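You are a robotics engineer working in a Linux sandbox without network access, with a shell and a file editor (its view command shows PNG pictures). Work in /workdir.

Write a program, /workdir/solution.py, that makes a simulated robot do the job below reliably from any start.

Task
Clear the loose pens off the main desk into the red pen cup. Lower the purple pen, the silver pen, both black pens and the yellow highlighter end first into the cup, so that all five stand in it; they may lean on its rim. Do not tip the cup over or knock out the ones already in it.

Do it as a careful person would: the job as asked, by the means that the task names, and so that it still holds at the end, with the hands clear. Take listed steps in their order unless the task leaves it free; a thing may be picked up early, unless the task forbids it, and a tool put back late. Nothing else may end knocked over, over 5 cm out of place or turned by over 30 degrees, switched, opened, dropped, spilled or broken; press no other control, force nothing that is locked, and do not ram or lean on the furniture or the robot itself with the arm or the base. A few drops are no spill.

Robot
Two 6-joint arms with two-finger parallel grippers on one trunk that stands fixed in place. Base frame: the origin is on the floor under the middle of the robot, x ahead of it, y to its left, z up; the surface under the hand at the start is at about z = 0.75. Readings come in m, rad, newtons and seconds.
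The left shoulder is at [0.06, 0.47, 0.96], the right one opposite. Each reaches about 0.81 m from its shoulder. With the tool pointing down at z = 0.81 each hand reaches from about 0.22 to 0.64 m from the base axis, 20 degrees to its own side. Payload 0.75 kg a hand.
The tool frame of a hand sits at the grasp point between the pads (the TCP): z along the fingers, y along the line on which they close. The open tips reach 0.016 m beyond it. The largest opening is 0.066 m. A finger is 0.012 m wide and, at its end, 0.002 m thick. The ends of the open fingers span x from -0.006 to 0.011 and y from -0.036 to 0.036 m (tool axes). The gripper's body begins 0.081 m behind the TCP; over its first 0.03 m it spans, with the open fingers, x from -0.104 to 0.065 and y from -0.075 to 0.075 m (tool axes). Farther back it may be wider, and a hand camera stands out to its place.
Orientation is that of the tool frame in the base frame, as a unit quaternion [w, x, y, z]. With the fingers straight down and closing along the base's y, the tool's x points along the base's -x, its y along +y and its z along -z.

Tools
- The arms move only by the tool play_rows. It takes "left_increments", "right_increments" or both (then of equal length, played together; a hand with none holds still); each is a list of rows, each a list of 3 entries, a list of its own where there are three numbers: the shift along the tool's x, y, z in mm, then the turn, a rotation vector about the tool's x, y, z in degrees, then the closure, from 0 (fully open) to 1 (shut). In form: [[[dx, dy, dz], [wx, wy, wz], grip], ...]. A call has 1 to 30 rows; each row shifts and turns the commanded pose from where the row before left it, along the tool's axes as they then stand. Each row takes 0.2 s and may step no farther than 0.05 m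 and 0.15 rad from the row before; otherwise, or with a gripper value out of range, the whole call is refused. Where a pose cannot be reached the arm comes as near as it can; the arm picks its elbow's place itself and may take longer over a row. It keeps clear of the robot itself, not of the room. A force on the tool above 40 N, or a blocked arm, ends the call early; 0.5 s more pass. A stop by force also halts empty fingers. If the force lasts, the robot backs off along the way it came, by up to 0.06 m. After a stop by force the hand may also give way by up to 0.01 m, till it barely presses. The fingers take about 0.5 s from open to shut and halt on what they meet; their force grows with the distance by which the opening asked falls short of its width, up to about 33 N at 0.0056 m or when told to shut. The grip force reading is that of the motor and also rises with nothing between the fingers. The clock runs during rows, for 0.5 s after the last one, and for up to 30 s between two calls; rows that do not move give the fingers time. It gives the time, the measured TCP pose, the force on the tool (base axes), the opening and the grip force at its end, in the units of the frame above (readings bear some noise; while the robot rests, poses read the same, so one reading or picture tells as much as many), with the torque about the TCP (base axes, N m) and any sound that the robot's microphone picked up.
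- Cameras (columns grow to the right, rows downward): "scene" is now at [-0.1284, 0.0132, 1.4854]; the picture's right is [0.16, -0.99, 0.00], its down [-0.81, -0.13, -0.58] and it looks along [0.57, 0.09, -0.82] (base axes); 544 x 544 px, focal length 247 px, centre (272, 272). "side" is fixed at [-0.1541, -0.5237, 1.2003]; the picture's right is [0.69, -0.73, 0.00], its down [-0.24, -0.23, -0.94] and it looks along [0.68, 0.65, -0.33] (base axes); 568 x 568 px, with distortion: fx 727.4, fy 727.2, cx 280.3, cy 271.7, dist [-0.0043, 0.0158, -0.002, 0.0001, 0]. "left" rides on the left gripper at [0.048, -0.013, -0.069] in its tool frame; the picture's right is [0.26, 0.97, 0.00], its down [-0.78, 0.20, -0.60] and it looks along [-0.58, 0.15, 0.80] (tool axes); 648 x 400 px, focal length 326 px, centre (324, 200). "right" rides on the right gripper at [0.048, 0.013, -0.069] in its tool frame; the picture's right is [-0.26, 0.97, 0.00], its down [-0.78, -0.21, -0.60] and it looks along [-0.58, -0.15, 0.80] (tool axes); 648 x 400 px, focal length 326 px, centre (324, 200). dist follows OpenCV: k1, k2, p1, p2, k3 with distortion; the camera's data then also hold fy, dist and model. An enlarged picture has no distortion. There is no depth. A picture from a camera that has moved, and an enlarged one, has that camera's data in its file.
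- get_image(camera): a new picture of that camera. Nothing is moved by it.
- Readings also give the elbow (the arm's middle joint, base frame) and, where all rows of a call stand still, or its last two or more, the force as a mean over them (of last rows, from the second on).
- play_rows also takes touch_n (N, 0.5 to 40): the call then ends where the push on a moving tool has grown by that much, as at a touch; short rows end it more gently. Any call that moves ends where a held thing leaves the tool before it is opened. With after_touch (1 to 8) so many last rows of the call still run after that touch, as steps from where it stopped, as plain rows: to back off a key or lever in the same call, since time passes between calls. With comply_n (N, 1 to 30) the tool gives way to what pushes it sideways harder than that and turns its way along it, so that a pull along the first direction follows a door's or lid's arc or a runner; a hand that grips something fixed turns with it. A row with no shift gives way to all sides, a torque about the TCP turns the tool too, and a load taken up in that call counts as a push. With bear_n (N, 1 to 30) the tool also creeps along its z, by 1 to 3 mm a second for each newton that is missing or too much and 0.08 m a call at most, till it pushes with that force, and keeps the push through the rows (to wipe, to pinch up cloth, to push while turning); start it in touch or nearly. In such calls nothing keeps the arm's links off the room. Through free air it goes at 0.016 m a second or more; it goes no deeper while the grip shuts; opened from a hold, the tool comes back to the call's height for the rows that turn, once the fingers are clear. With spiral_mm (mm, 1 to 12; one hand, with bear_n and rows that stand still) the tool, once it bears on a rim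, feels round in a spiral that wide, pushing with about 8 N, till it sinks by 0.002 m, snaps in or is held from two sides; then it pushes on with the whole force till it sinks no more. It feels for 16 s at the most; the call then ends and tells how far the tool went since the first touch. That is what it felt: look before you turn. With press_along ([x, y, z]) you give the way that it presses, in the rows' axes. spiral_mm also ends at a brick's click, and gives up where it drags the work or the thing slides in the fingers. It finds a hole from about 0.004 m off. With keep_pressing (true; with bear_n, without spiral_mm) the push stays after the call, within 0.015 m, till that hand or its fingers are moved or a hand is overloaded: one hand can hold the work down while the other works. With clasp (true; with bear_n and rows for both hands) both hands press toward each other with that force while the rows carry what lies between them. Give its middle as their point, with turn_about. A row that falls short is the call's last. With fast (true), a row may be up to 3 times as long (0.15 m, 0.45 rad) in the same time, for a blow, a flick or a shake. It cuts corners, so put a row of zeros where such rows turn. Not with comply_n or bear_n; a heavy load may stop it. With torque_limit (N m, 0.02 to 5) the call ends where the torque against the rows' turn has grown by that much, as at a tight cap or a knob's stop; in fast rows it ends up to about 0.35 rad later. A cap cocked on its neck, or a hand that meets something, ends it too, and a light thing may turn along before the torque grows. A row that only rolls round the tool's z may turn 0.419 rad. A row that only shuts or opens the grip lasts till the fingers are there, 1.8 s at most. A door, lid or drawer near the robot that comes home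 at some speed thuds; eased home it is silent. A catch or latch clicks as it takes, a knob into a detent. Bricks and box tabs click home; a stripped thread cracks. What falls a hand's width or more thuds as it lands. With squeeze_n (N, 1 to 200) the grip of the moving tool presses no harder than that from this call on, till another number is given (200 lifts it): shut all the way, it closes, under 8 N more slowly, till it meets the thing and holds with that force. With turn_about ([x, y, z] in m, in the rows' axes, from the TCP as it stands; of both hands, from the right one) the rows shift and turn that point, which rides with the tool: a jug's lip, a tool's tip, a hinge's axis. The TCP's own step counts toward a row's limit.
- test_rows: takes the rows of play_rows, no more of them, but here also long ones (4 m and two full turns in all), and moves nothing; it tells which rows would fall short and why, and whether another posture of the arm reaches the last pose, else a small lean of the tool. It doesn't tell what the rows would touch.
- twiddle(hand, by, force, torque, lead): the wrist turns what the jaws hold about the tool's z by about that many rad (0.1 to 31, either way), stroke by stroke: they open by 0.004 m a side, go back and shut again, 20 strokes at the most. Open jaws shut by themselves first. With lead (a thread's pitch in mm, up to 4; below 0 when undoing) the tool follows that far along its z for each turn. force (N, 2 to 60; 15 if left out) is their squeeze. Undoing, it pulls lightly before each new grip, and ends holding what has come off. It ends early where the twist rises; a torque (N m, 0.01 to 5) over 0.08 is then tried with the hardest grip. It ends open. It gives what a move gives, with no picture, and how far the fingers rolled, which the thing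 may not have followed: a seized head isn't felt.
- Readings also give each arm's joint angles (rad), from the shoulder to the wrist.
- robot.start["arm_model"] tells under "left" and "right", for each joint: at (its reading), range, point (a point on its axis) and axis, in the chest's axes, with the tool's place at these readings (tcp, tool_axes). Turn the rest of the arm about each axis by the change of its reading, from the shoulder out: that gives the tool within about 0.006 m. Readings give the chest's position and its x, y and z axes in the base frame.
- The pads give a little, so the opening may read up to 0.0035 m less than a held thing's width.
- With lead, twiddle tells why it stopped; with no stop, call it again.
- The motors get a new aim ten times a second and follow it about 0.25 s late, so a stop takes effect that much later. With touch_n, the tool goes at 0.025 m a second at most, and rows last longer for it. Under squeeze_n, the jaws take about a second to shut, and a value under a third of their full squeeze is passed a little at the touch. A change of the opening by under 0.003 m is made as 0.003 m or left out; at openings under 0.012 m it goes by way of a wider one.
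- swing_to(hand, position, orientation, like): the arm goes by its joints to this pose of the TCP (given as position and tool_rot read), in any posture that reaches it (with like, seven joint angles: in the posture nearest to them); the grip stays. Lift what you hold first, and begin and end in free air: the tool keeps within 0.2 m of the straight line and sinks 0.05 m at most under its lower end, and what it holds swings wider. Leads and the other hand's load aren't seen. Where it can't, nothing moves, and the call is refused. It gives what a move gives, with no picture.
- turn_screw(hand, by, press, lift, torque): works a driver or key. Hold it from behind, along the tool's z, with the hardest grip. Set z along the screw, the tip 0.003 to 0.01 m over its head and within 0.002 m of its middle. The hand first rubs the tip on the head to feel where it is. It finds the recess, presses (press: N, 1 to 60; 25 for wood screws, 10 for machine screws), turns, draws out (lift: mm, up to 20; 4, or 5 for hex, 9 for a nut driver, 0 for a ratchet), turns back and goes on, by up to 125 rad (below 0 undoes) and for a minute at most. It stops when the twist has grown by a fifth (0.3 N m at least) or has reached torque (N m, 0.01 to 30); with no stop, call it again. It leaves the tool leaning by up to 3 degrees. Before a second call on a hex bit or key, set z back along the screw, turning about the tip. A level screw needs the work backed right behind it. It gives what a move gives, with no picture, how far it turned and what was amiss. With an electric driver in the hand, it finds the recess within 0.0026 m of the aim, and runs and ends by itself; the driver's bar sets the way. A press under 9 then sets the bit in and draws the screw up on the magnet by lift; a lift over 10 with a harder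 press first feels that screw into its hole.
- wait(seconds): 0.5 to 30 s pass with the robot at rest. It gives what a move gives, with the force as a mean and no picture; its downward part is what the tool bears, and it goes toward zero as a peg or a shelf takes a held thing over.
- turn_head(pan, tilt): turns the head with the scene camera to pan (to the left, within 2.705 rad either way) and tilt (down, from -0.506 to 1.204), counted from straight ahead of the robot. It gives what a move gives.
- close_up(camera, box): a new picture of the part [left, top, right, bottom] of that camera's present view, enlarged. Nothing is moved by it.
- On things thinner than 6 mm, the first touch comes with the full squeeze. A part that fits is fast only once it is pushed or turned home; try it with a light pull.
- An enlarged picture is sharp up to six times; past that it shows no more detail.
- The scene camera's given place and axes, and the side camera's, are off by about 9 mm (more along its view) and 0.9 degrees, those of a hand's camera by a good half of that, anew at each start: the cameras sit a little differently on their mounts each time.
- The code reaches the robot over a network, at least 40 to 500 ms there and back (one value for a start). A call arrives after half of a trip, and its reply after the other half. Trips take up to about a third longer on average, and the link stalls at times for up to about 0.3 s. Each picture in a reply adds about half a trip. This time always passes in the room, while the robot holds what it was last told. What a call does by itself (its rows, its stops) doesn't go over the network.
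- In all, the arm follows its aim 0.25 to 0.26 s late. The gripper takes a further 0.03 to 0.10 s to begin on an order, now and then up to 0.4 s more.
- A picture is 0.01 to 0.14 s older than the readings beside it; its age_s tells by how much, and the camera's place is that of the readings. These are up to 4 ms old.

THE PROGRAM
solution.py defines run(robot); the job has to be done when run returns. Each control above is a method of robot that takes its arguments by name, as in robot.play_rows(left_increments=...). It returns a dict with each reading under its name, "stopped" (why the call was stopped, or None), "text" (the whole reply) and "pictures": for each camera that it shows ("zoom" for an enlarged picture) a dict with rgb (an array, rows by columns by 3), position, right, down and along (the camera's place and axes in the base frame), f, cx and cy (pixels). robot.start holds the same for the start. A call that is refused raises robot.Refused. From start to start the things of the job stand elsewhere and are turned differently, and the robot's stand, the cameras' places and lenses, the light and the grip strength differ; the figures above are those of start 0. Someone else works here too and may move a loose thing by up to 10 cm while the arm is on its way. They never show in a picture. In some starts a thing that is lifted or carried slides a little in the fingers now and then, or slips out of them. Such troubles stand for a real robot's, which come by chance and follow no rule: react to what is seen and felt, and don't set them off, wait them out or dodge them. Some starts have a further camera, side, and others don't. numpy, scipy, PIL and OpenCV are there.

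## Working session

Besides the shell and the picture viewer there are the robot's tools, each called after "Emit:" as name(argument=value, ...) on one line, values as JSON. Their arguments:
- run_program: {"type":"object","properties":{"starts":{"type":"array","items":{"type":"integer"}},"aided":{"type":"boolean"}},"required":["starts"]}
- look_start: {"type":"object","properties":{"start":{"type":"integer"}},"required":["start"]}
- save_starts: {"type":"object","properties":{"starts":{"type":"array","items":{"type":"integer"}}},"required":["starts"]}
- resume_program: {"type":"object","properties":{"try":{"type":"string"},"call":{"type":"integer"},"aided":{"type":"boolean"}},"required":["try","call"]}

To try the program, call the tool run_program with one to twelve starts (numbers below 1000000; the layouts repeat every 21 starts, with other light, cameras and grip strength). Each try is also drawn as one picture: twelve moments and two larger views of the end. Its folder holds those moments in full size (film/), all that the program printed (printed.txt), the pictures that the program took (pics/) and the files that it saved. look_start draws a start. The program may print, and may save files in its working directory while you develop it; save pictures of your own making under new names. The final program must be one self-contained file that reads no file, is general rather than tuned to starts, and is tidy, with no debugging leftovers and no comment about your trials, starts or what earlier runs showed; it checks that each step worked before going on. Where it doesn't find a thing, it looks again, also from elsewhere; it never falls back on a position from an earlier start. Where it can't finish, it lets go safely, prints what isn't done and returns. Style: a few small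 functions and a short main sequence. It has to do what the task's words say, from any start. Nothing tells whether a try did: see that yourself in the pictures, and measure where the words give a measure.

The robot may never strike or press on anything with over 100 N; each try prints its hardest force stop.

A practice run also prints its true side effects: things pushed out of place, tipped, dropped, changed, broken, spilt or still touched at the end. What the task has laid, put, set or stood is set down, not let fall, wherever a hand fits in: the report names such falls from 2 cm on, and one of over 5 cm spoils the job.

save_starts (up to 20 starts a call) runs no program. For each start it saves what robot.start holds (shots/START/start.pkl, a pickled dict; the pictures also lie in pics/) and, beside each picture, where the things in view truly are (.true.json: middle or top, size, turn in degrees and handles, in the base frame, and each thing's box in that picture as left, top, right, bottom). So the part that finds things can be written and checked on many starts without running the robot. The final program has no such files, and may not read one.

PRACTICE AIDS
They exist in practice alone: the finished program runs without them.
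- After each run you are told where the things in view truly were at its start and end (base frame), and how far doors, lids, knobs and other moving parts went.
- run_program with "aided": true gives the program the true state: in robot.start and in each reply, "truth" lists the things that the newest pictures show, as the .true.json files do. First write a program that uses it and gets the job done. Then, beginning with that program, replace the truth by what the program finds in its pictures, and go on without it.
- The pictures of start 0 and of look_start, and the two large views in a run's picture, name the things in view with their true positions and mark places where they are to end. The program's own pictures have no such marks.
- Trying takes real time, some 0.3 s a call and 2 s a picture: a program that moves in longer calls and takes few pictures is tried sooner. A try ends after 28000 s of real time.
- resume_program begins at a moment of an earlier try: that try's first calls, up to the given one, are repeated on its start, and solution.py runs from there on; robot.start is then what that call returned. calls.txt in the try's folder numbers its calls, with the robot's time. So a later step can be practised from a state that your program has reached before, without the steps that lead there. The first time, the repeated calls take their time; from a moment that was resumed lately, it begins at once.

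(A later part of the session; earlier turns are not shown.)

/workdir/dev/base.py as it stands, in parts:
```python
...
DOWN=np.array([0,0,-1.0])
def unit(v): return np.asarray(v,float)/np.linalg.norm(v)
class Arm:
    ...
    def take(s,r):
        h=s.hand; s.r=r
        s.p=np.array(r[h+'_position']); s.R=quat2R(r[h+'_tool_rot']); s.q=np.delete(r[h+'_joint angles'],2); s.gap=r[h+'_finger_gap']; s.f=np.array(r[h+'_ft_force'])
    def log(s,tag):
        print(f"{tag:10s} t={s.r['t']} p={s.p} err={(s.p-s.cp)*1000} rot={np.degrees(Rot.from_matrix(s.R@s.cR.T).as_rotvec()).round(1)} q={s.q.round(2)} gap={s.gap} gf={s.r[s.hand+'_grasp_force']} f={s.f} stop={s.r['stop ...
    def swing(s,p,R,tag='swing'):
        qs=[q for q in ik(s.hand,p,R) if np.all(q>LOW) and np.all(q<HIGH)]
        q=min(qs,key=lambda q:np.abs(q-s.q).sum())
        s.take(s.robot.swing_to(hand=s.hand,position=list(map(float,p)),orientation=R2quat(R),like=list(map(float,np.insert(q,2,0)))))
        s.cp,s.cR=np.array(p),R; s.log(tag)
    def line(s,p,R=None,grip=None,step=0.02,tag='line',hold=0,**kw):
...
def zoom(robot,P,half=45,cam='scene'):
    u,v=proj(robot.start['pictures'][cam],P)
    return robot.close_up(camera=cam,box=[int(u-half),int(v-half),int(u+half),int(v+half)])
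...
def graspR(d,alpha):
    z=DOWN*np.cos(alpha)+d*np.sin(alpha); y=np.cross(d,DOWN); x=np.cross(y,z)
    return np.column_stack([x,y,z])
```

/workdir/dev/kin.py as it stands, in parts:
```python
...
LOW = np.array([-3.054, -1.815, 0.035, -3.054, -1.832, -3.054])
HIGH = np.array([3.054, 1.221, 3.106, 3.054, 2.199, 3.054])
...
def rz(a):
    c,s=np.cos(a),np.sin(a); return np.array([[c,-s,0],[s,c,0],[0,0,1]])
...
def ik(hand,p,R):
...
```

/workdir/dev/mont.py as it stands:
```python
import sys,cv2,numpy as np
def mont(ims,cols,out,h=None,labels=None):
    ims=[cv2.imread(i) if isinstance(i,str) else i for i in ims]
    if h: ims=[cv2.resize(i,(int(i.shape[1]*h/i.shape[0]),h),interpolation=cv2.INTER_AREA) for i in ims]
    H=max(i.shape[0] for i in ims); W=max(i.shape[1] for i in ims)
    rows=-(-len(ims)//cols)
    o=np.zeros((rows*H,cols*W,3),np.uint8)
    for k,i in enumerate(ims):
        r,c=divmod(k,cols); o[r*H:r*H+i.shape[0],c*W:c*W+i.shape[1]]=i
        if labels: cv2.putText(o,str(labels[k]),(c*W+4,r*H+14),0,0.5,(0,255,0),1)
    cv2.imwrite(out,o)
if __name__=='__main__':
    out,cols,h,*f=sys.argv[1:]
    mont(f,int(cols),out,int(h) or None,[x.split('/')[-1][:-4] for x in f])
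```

```bash
cd /workdir; head -12 runs/004_start0/printed.txt | cut -c1-260; P=runs/004_start0/pics; ls $P/*.png | tr '\n' ' '; python3 dev/mont.py v/a.png 4 330 $(ls $P/*.png | tail -n +5 | head -12)
```

```text
swing      t=1.6 p=[ 0.3304 -0.3481  0.9921] err=[ 0.4  1.9 -7.9] rot=[-0.8  1.7  0.1] q=[ 0.42 -0.15  1.97  0.    1.36  0.42] gap=0.066 gf=0.1 f=[12.5  6.6  3. ] stop=None
[[-0.8146 -0.4384  0.3798]
 [-0.3973  0.8988  0.1853]
 [-0.4226  0.     -0.9063]]
swing      t=3.3 p=[0.4463 0.1644 0.8824] err=[-1.8721 -1.1992 -1.8133] rot=[0.2 0.6 0. ] q=[ 0.83  0.49  1.53 -0.48  1.05  1.51] gap=0.066 gf=0.0 f=[ 2.4 -3.3  5.7] stop=None
line       t=6.1 p=[0.4469 0.1651 0.8108] err=[-1.2721 -0.4992 -3.4133] rot=[ 0.1  0.4 -0. ] q=[ 0.83  0.61  1.59 -0.54  0.89  1.62] gap=0.033 gf=0.2 f=[ 1.6 -2.7  5. ] stop=None
line       t=9.0 p=[0.4462 0.1658 0.7827] err=[-1.9721  0.2008 -1.5133] rot=[ 0.1  0.4 -0. ] q=[ 0.83  0.67  1.6  -0.57  0.83  1.67] gap=0.033 gf=0.0 f=[ 2.3 -2.7  5.5] stop=None
touch      t=11.7 p=[0.444  0.1689 0.777 ] err=[-4.1721  3.3008 32.7867] rot=[ 0.9  1.  -0.1] q=[ 0.83  0.68  1.6  -0.57  0.84  1.66] gap=0.033 gf=0.1 f=[-4.6  5.5 -2.5] stop=stopped in row 3 (left hand): the force on the tool changed by as much as was asked; 
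t: 11.7
left_position: [0.444, 0.1689, 0.777]
left_tool_rot: [0.204, -0.217, 0.953, 0.058]
left_ft_force: [-4.6, 5.5, -2.5]
runs/004_start0/pics/000_left.png runs/004_start0/pics/000_right.png runs/004_start0/pics/000_scene.png runs/004_start0/pics/000_side.png runs/004_start0/pics/003_left.png runs/004_start0/pics/006_left.png runs/004_start0/pics/007_zoom.png runs/004_start0/pics/009_left.png runs/004_start0/pics/010_zoom.png runs/004_start0/pics/013_left.png runs/004_start0/pics/014_zoom.png runs/004_start0/pics/015_zoom.png runs/004_start0/pics/019_left.png runs/004_start0/pics/021_left.png runs/004_start0/pics/022_zoom.png runs/004_start0/pics/023_zoom.png runs/004_start0/pics/027_left.png runs/004_start0/pics/028_zoom.png runs/004_start0/pics/029_zoom.png runs/004_start0/pics/032_left.png runs/004_start0/pics/033_zoom.png runs/004_start0/pics/036_left.png runs/004_start0/pics/037_zoom.png runs/004_start0/pics/038_zoom.png runs/004_start0/pics/040_left.png runs/004_start0/pics/043_left.png runs/004_start0/pics/044_zoom.png 
```

View /workdir/v/a.png

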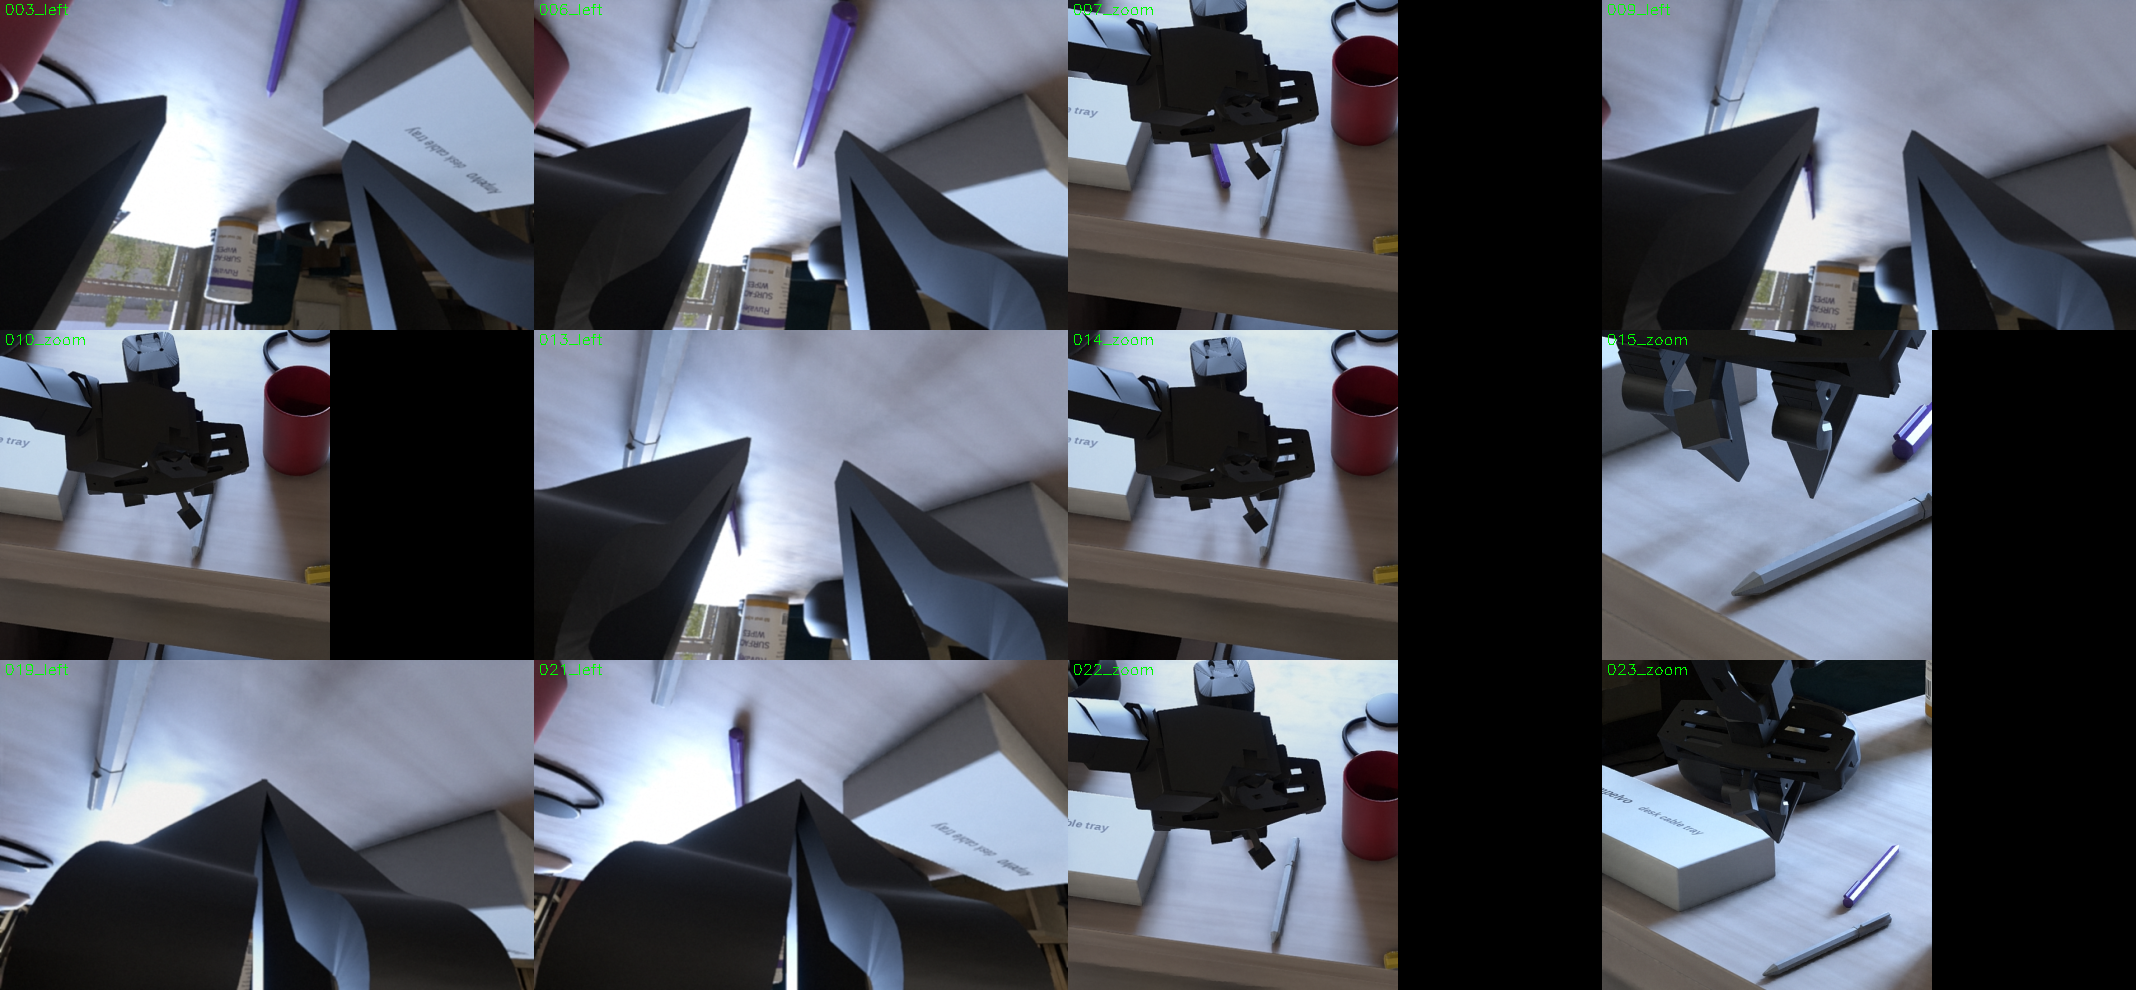

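```bash
cd /workdir; df -h . | tail -1; cat > dev/logger.py <<'E'
class Logged:
    def __init__(s,robot):
        s._r=robot; s.start=robot.start; s.Refused=robot.Refused; s.log=[]; s.note={}
        s._add('start',{},robot.start)
    def _add(s,name,kw,r):
        q={k:v for k,v in r.items() if k!='pictures'}
        q['pictures']={c:{k:v for k,v in p.items() if k!='rgb'} for c,p in r.get('pictures',{}).items()}
        s.log.append((name,kw,q,dict(s.note)))
    def __getattr__(s,name):
        f=getattr(s._r,name)
        def g(**kw):
            r=f(**kw); s._add(name,kw,r)
            if 'truth' in r and r.get('pictures'): s.truth=r['truth']
            return r
        return g
    def dump(s):
        import pickle
        pickle.dump(s.log,open('log.pkl','wb'))
_run=run
def run(robot):
    r=Logged(robot)
    try: _run(r)
    finally: r.dump()
E
cat > solution.py <<E
$(cat dev/kin.py dev/base.py)
def run(robot):
    L=Arm(robot,'left'); Rr=Arm(robot,'right')
    Rr.swing(np.array([0.28,-0.45,1.0]),graspR(np.array([1.,0,0]),0))
    d=np.array([1.0,0,0]); al=np.radians(20)
    R=graspR(d,al)
    tcp=np.array([0.6,0.13,0.769])
    L.swing(tcp+[0,0,0.12],R)
    L.line(tcp+[0,0,0.03],grip=0.5,hold=2)
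    for k in range(11):
        L.line(L.cp-[0,0,0.004],tag='step')
        if k in (4,7,10): zoom(robot,tcp,40,'side')
    L.line(tcp+[0,0,0.06],hold=2)
    L.line(tcp+[0,0,0.025],hold=2)
    L.line(L.cp,hold=8,bear_n=2,press_along=(R.T@DOWN).tolist(),tag='bear'); print(L.r['text'].split('\n')[-1]); zoom(robot,tcp,40,'side')
    L.line(L.cp,hold=2,tag='still')
    L.line(L.cp,grip=1,hold=2,tag='shut')
    L.swing(tcp+[0,0,0.08],R)
    L.line(tcp+[0,0,0.03],grip=0.5,hold=2)
    L.line(tcp-[0,0,0.02],step=0.004,touch_n=4,tag='touch');  print(L.r['text'].split('\n')[-1])
    L.swing(tcp+[0,0,0.12],R)
    for k in range(5):
        L.take(robot.wait(seconds=2)); L.log('wait')
    Rr.swing(np.array([0.4,-0.25,0.95]),np.array([[0,0,1.],[0,1,0],[-1,0,0]])@np.eye(3) if 0 else graspR(unit([0.73,-0.69,0]),0))
    zoom(robot,Rr.p+[0,0,0.08],160,'side')
$(cat dev/logger.py)
E
```

```text
/dev/vda        252G  1.6G   80G   2% /
```

Emit:
run_program(starts=[0], aided=true)

```text
start 0: the program crashed; ended at 54 s after 34 calls; force stops 0; side effects: none; picture: runs/005_start0/film.png
truly, at the start (base frame, m): pen middle [0.49, 0.186, 0.755], turned -154.0 degrees; red pen cup top [0.543, 0.026, 0.753], turned 44.0 degrees; pen middle [0.45, 0.11, 0.755], turned 0.0 degrees; pen middle [0.478, -0.154, 0.755], turned -6.0 degrees; pen cup middle [0.543, 0.026, 0.795], turned 44.0 degrees; pen middle [0.435, -0.215, 0.755], turned 165.0 degrees; highlighter middle [0.392, -0.06, 0.757], turned 107.0 degrees; cable tray box middle [0.465, 0.398, 0.771], turned -91.0 degrees; monitor lead middle [0.715, -0.157, 0.782]
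truly, at the end (base frame, m): pen middle [0.49, 0.186, 0.755], turned -154.0 degrees; red pen cup top [0.548, 0.024, 0.753], turned 47.0 degrees; pen middle [0.45, 0.11, 0.755], turned 0.0 degrees; pen middle [0.478, -0.154, 0.755], turned -6.0 degrees; pen cup middle [0.548, 0.024, 0.795], turned 47.0 degrees; pen middle [0.435, -0.215, 0.755], turned 165.0 degrees; highlighter middle [0.392, -0.06, 0.757], turned 107.0 degrees; monitor lead middle [0.715, -0.157, 0.782]; cable tray box middle [0.465, 0.398, 0.771], turned -91.0 degrees; cat figure middle [0.69, 0.445, 0.797], turned -90.0 degrees; desk bowl middle [0.69, 0.455, 0.785], turned -90.0 degrees; monitor arm elbow middle [0.758, -0.485, 1.02], turned to 0.0 degrees (shut -30.0, open 20.0); computer mouse middle [1.0, -0.01, 0.767], turned -30.0 degrees; keyboard middle [0.805, -0.255, 0.761], turned 90.0 degrees
truly, parts that move: monitor arm elbow turns from -30 (shut) to 20 (open) degrees: 0 at the start, 0 to 0 on the way, 0 at the end
op=stopped in row 3 (left hand): the force on the tool changed by as much as was asked; the commanded pose now lies on the row's line, as far along as the tool got
stopped in row 3 (left hand): the force on the tool changed by as much as was asked; the commanded pose now lies on the row's line, as far along as the tool got
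swing      t=36.4 p=[0.5952 0.1353 0.8497] err=[ -4.8   5.3 -39.3] rot=[2.1 2.6 0.1] q=[ 0.62  1.02  0.64 -0.21  1.26  0.66] gap=0.033 gf=0.1 f=[-2.3  2.7 -7.5] stop=None
wait       t=39.3 p=[0.5956 0.1345 0.8542] err=[ -4.4   4.5 -34.8] rot=[1.8 2.5 0.1] q=[ 0.62  1.02  0.62 -0.21  1.27  0.66] gap=0.033 gf=0.1 f=[-1.4  2.1 -6.5] stop=None
wait       t=42.2 p=[0.5956 0.134  0.8558] err=[ -4.4   4.  -33.2] rot=[1.8 2.4 0.1] q=[ 0.62  1.02  0.62 -0.21  1.27  0.66] gap=0.033 gf=0.0 f=[ 1.2 -0.6 -5.5] stop=None
wait       t=45.1 p=[0.596  0.1338 0.8573] err=[ -4.    3.8 -31.7] rot=[1.8 2.3 0.1] q=[ 0.62  1.02  0.62 -0.21  1.27  0.66] gap=0.033 gf=0.1 f=[ 3.9 -1.6 -4.9] stop=None
wait       t=48.0 p=[0.5962 0.1335 0.8583] err=[ -3.8   3.5 -30.7] rot=[1.7 2.2 0.1] q=[ 0.62  1.01  0.62 -0.21  1.27  0.66] gap=0.033 gf=0.1 f=[ 5.9 -2.9 -3.9] stop=None
wait       t=50.9 p=[0.5964 0.1335 0.8594] err=[ -3.6   3.5 -29.6] rot=[1.6 2.1 0.1] q=[ 0.62  1.01  0.62 -0.21  1.28  0.66] gap=0.033 gf=0.0 f=[ 5.6 -4.5 -3.5] stop=None
swing      t=52.9 p=[ 0.3971 -0.2542  0.9458] err=[-2.9 -4.2 -4.2] rot=[-0.4  0.6  0.1] q=[0.57 0.2  1.7  0.   1.26 1.32] gap=0.066 gf=0.0 f=[-11.3  -7.8  -0.1] stop=None
Traceback (most recent call last):
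  File "solution.py", line 120, in run
    try: _run(r)
         ~~~~^^^
  File "solution.py", line 98, in run
    zoom(robot,Rr.p+[0,0,0.08],160,'side')
    ~~~~^^^^^^^^^^^^^^^^^^^^^^^^^^^^^^^^^^
  File "solution.py", line 68, in zoom
    return robot.close_up(camera=cam,box=[int(u-half),int(v-half),int(u+half),int(v+half)])
           ~~~~~~~~~~~~~~^^^^^^^^^^^^^^^^^^^^^^^^^^^^^^^^^^^^^^^^^^^^^^^^^^^^^^^^^^^^^^^^^^
  File "solution.py", line 110, in g
    r=f(**kw); s._add(name,kw,r)
Refused: 658 is not a number from 0 to 568
```

```bash
cd /workdir; head -26 runs/005_start0/printed.txt | cut -c1-300; P=runs/005_start0/pics; python3 dev/mont.py v/a.png 4 400 $(ls $P/*zoom.png); ls runs/005_start0
```

```text
swing      t=1.8 p=[ 0.2804 -0.4484  0.9961] err=[ 0.4  1.6 -3.9] rot=[-0.2  1.3  0. ] q=[ 0.1  -0.42  2.2  -0.    1.38  0.1 ] gap=0.066 gf=0.1 f=[11.7  2.5  4.1] stop=None
swing      t=3.7 p=[0.5948 0.131  0.8792] err=[-5.2  1.  -9.8] rot=[0.8 1.4 0. ] q=[ 0.63  0.98  0.63 -0.21  1.28  0.66] gap=0.066 gf=0.0 f=[-22.   15.8  -0.6] stop=None
line       t=6.0 p=[0.5978 0.1297 0.793 ] err=[-2.2 -0.3 -6. ] rot=[ 0.1  0.7 -0.1] q=[ 0.62  1.06  0.76 -0.22  1.06  0.71] gap=0.033 gf=0.0 f=[ 2.9 -2.7  5.1] stop=None
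step       t=7.1 p=[0.5978 0.13   0.7891] err=[-2.2  0.  -5.9] rot=[0.1 0.7 0. ] q=[ 0.62  1.07  0.76 -0.22  1.06  0.71] gap=0.033 gf=0.1 f=[ 5.9 -4.3  5.3] stop=None
step       t=8.2 p=[0.5978 0.1301 0.7857] err=[-2.2  0.1 -5.3] rot=[ 0.1  0.7 -0.1] q=[ 0.62  1.07  0.76 -0.23  1.04  0.71] gap=0.033 gf=0.1 f=[ 6.1 -4.2  5.5] stop=None
step       t=9.3 p=[0.5976 0.1301 0.7816] err=[-2.4  0.1 -5.4] rot=[0.1 0.7 0. ] q=[ 0.62  1.08  0.76 -0.23  1.04  0.71] gap=0.033 gf=0.1 f=[ 3.8 -2.9  4.6] stop=None
step       t=10.4 p=[0.5978 0.1297 0.7794] err=[-2.2 -0.3 -3.6] rot=[ 0.1  0.7 -0.1] q=[ 0.62  1.08  0.76 -0.23  1.03  0.72] gap=0.033 gf=0.2 f=[-4.7  3.   7.5] stop=None
step       t=11.6 p=[0.5983 0.1293 0.7794] err=[-1.7 -0.7  0.4] rot=[0.  0.5 0. ] q=[ 0.62  1.08  0.76 -0.23  1.03  0.72] gap=0.033 gf=0.1 f=[-20.2  14.5  10. ] stop=None
step       t=13.3 p=[0.6001 0.1285 0.779 ] err=[ 0.1 -1.5  4. ] rot=[-0.5 -0.   0.1] q=[ 0.62  1.08  0.76 -0.23  1.02  0.72] gap=0.033 gf=0.0 f=[-6.5  3.5 10.7] stop=None
step       t=14.4 p=[0.6012 0.1276 0.7789] err=[ 1.2 -2.4  7.9] rot=[-0.7 -0.3  0.1] q=[ 0.62  1.08  0.76 -0.23  1.01  0.72] gap=0.033 gf=0.0 f=[-9.6  6.3 14.1] stop=None
step       t=15.5 p=[0.602  0.1269 0.7788] err=[ 2.  -3.1 11.8] rot=[-1.  -0.5  0.2] q=[ 0.62  1.09  0.76 -0.23  1.    0.72] gap=0.033 gf=0.0 f=[-13.    9.2  15.8] stop=None
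step       t=17.2 p=[0.6037 0.1264 0.7782] err=[ 3.7 -3.6 15.2] rot=[-1.3 -0.9  0.3] q=[ 0.62  1.09  0.76 -0.23  1.    0.73] gap=0.033 gf=0.1 f=[-7.8  4.9 17.2] stop=None
step       t=18.3 p=[0.6045 0.1254 0.7779] err=[ 4.5 -4.6 18.9] rot=[-1.7 -1.2  0.5] q=[ 0.62  1.09  0.76 -0.23  0.99  0.73] gap=0.033 gf=0.1 f=[-9.4  6.6 18.4] stop=None
step       t=19.4 p=[0.6053 0.1245 0.7781] err=[ 5.3 -5.5 23.1] rot=[-2.  -1.6  0.6] q=[ 0.62  1.09  0.76 -0.23  0.98  0.74] gap=0.033 gf=0.1 f=[-15.8  11.4  20.8] stop=None
line       t=22.1 p=[0.592  0.1379 0.7902] err=[ -8.    7.9 -38.8] rot=[1.9 2.9 0.2] q=[ 0.62  1.06  0.76 -0.22  1.11  0.7 ] gap=0.033 gf=0.0 f=[ 6.2 -3.8 -7.6] stop=None
line       t=23.9 p=[0.5985 0.132  0.788 ] err=[-1.5  2.  -6. ] rot=[0.1 0.7 0. ] q=[ 0.62  1.06  0.77 -0.23  1.04  0.71] gap=0.033 gf=0.1 f=[ 4.9 -4.2  4.9] stop=None
bear       t=26.6 p=[0.5992 0.1313 0.7791] err=[ -0.8   1.3 -14.9] rot=[-0.1  0.3  0.1] q=[ 0.62  1.08  0.77 -0.23  1.02  0.72] gap=0.033 gf=0.1 f=[0.7 0.4 8.2] stop=None
head pan, tilt: [0.166, 0.956]
still      t=28.7 p=[0.5992 0.1312 0.7791] err=[ -0.8   1.2 -14.9] rot=[-0.2  0.3  0.2] q=[ 0.62  1.08  0.77 -0.23  1.02  0.72] gap=0.033 gf=0.1 f=[ 0.5 -0.3  9.3] stop=None
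shut       t=30.4 p=[0.5993 0.1312 0.7791] err=[ -0.7   1.2 -14.9] rot=[-0.2  0.2  0.3] q=[ 0.62  1.08  0.77 -0.23  1.02  0.72] gap=0.0 gf=26.1 f=[-4.9  4.1  8.1] stop=None
swing      t=31.7 p=[0.593  0.1366 0.81  ] err=[ -7.    6.6 -39. ] rot=[2.1 2.8 0.2] q=[ 0.62  1.04  0.72 -0.22  1.16  0.69] gap=0.0 gf=26.1 f=[-2.1  2.5 -8.2] stop=None
line       t=33.6 p=[0.5983 0.1316 0.7922] err=[-1.7  1.6 -6.8] rot=[0.3 0.8 0.2] q=[ 0.62  1.06  0.75 -0.23  1.06  0.71] gap=0.033 gf=0.1 f=[-6.6  4.7  3.8] stop=None
touch      t=35.0 p=[0.5972 0.1323 0.7895] err=[-2.8  2.3 40.5] rot=[0.5 1.1 0.3] q=[ 0.62  1.07  0.75 -0.23  1.07  0.71] gap=0.033 gf=0.0 f=[-17.2  13.7  -1.4] stop=stopped in row 3 (left hand): the force on the tool changed by as much as was asked; the commanded pose now lies on the row's line, as
stopped in row 3 (left hand): the force on the tool changed by as much as was asked; the commanded pose now lies on the row's line, as far along as the tool got
swing      t=36.4 p=[0.5952 0.1353 0.8497] err=[ -4.8   5.3 -39.3] rot=[2.1 2.6 0.1] q=[ 0.62  1.02  0.64 -0.21  1.26  0.66] gap=0.033 gf=0.1 f=[-2.3  2.7 -7.5] stop=None
wait       t=39.3 p=[0.5956 0.1345 0.8542] err=[ -4.4   4.5 -34.8] rot=[1.8 2.5 0.1] q=[ 0.62  1.02  0.62 -0.21  1.27  0.66] gap=0.033 gf=0.1 f=[-1.4  2.1 -6.5] stop=None
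calls.txt
film
film.png
log.pkl
pics
printed.txt
solution.py
```

View /workdir/v/a.png

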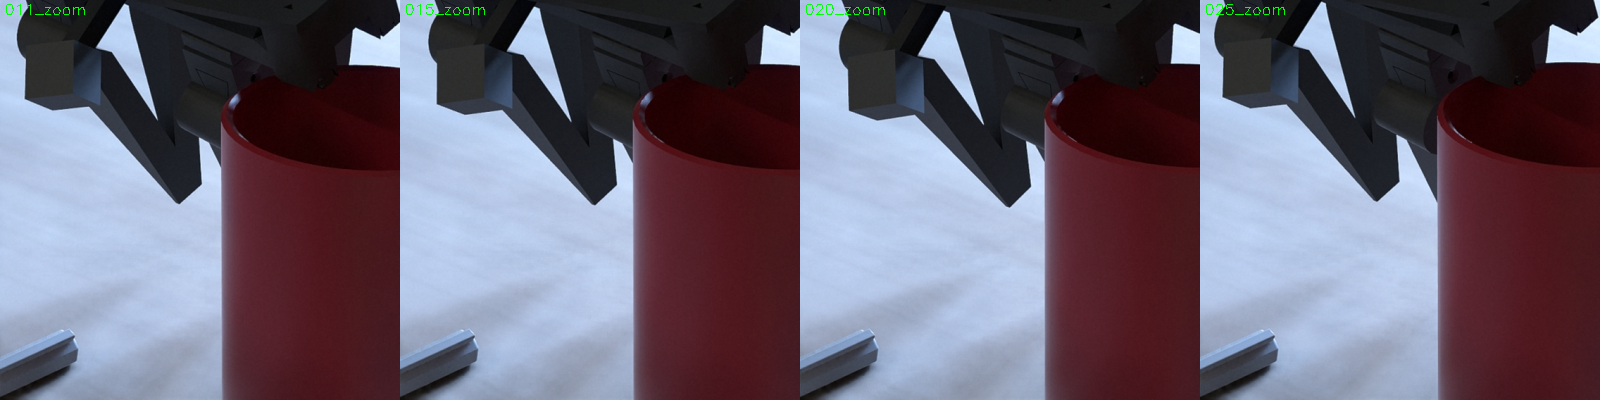

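```bash
cd /workdir; python3 - <<'E'
import re
s=open('dev/base.py').read()
s=s.replace("""    return robot.close_up(camera=cam,box=[int(u-half),int(v-half),int(u+half),int(v+half)])""","""    n=robot.start['pictures'][cam]['rgb'].shape[0]; u=np.clip(u,half,n-half); v=np.clip(v,half,n-half)
    return robot.close_up(camera=cam,box=[int(u-half),int(v-half),int(u+half),int(v+half)])""")
s=s.replace("""    def log(s,tag):
""","""    def log(s,tag):
        s.robot.log[-1][3].update(hand=s.hand,cp=s.cp.copy(),cR=s.cR.copy(),tag=tag)
""")
open('dev/base.py','w').write(s)
E
cat > solution.py <<E
$(cat dev/kin.py dev/base.py)
def az(a): return np.array([np.cos(a),np.sin(a),0])
def ok(hand,p,R): return [q for q in ik(hand,p,R) if np.all(q>LOW+0.05) and np.all(q<HIGH-0.05)]
def run(robot):
    rng=np.random.default_rng(1)
    A={h:Arm(robot,h) for h in ('left','right')}
    def park(h): A[h].swing(np.array([0.30,0.47 if h=='left' else -0.47,1.03]),graspR(az(0),0),'park')
    park('left'); park('right')
    f=robot.start['pictures']['scene']['f']
    r=zoom(robot,np.array([0.5,-0.03,0.76]),int(f*0.46))
    cup=np.array([t['centre'] for t in r['truth'] if t['name']=='pen cup'][0])
    zoom(robot,cup+[0,0.12,-0.04],int(f*0.25)); zoom(robot,cup+[0,-0.15,-0.04],int(f*0.25))
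    for h,sg in (('left',1),('right',-1)):
        a=A[h]
        for yaw,al,z in ((0,20,0.99),(-40,20,0.97),(-90,15,0.99),(30,15,0.98),(0,30,0.95)):
            R=graspR(az(np.radians(yaw*sg)),np.radians(al))
            look=cup+[-0.03,0.1*sg,-0.04]
            ray=R@unit([-0.36,0,0.93]); cam=look-ray*((z+0.03-0.755)/-ray[2]); p=cam-R@[0.048,0,-0.069]
            if not ok(h,p,R): continue
            a.swing(p,R); robot.get_image(camera=h)
            a.line(p+[0,0,-0.04],hold=1); robot.get_image(camera=h)
            a.line(p+[0.02,0,0.03],hold=1)
        for yaw,be in ((-20,50),(-65,55),(-40,35)):
            R=graspR(az(np.radians(yaw*sg)),np.radians(be))@rz(np.pi)
            ray=R@unit([-0.36,0,0.93]); cam=cup+[0,0,0.0]-ray*0.3; p=cam-R@[0.048,0,-0.069]
            if not ok(h,p,R): continue
            a.swing(p,R); robot.get_image(camera=h)
            a.line(p+az(np.radians(yaw*sg))*0.05+[0,0,-0.03],hold=1); robot.get_image(camera=h)
            a.line(p+[0,0,0.04],hold=1)
        park(h)
$(cat dev/logger.py)
E
```

```text
(no output)
```

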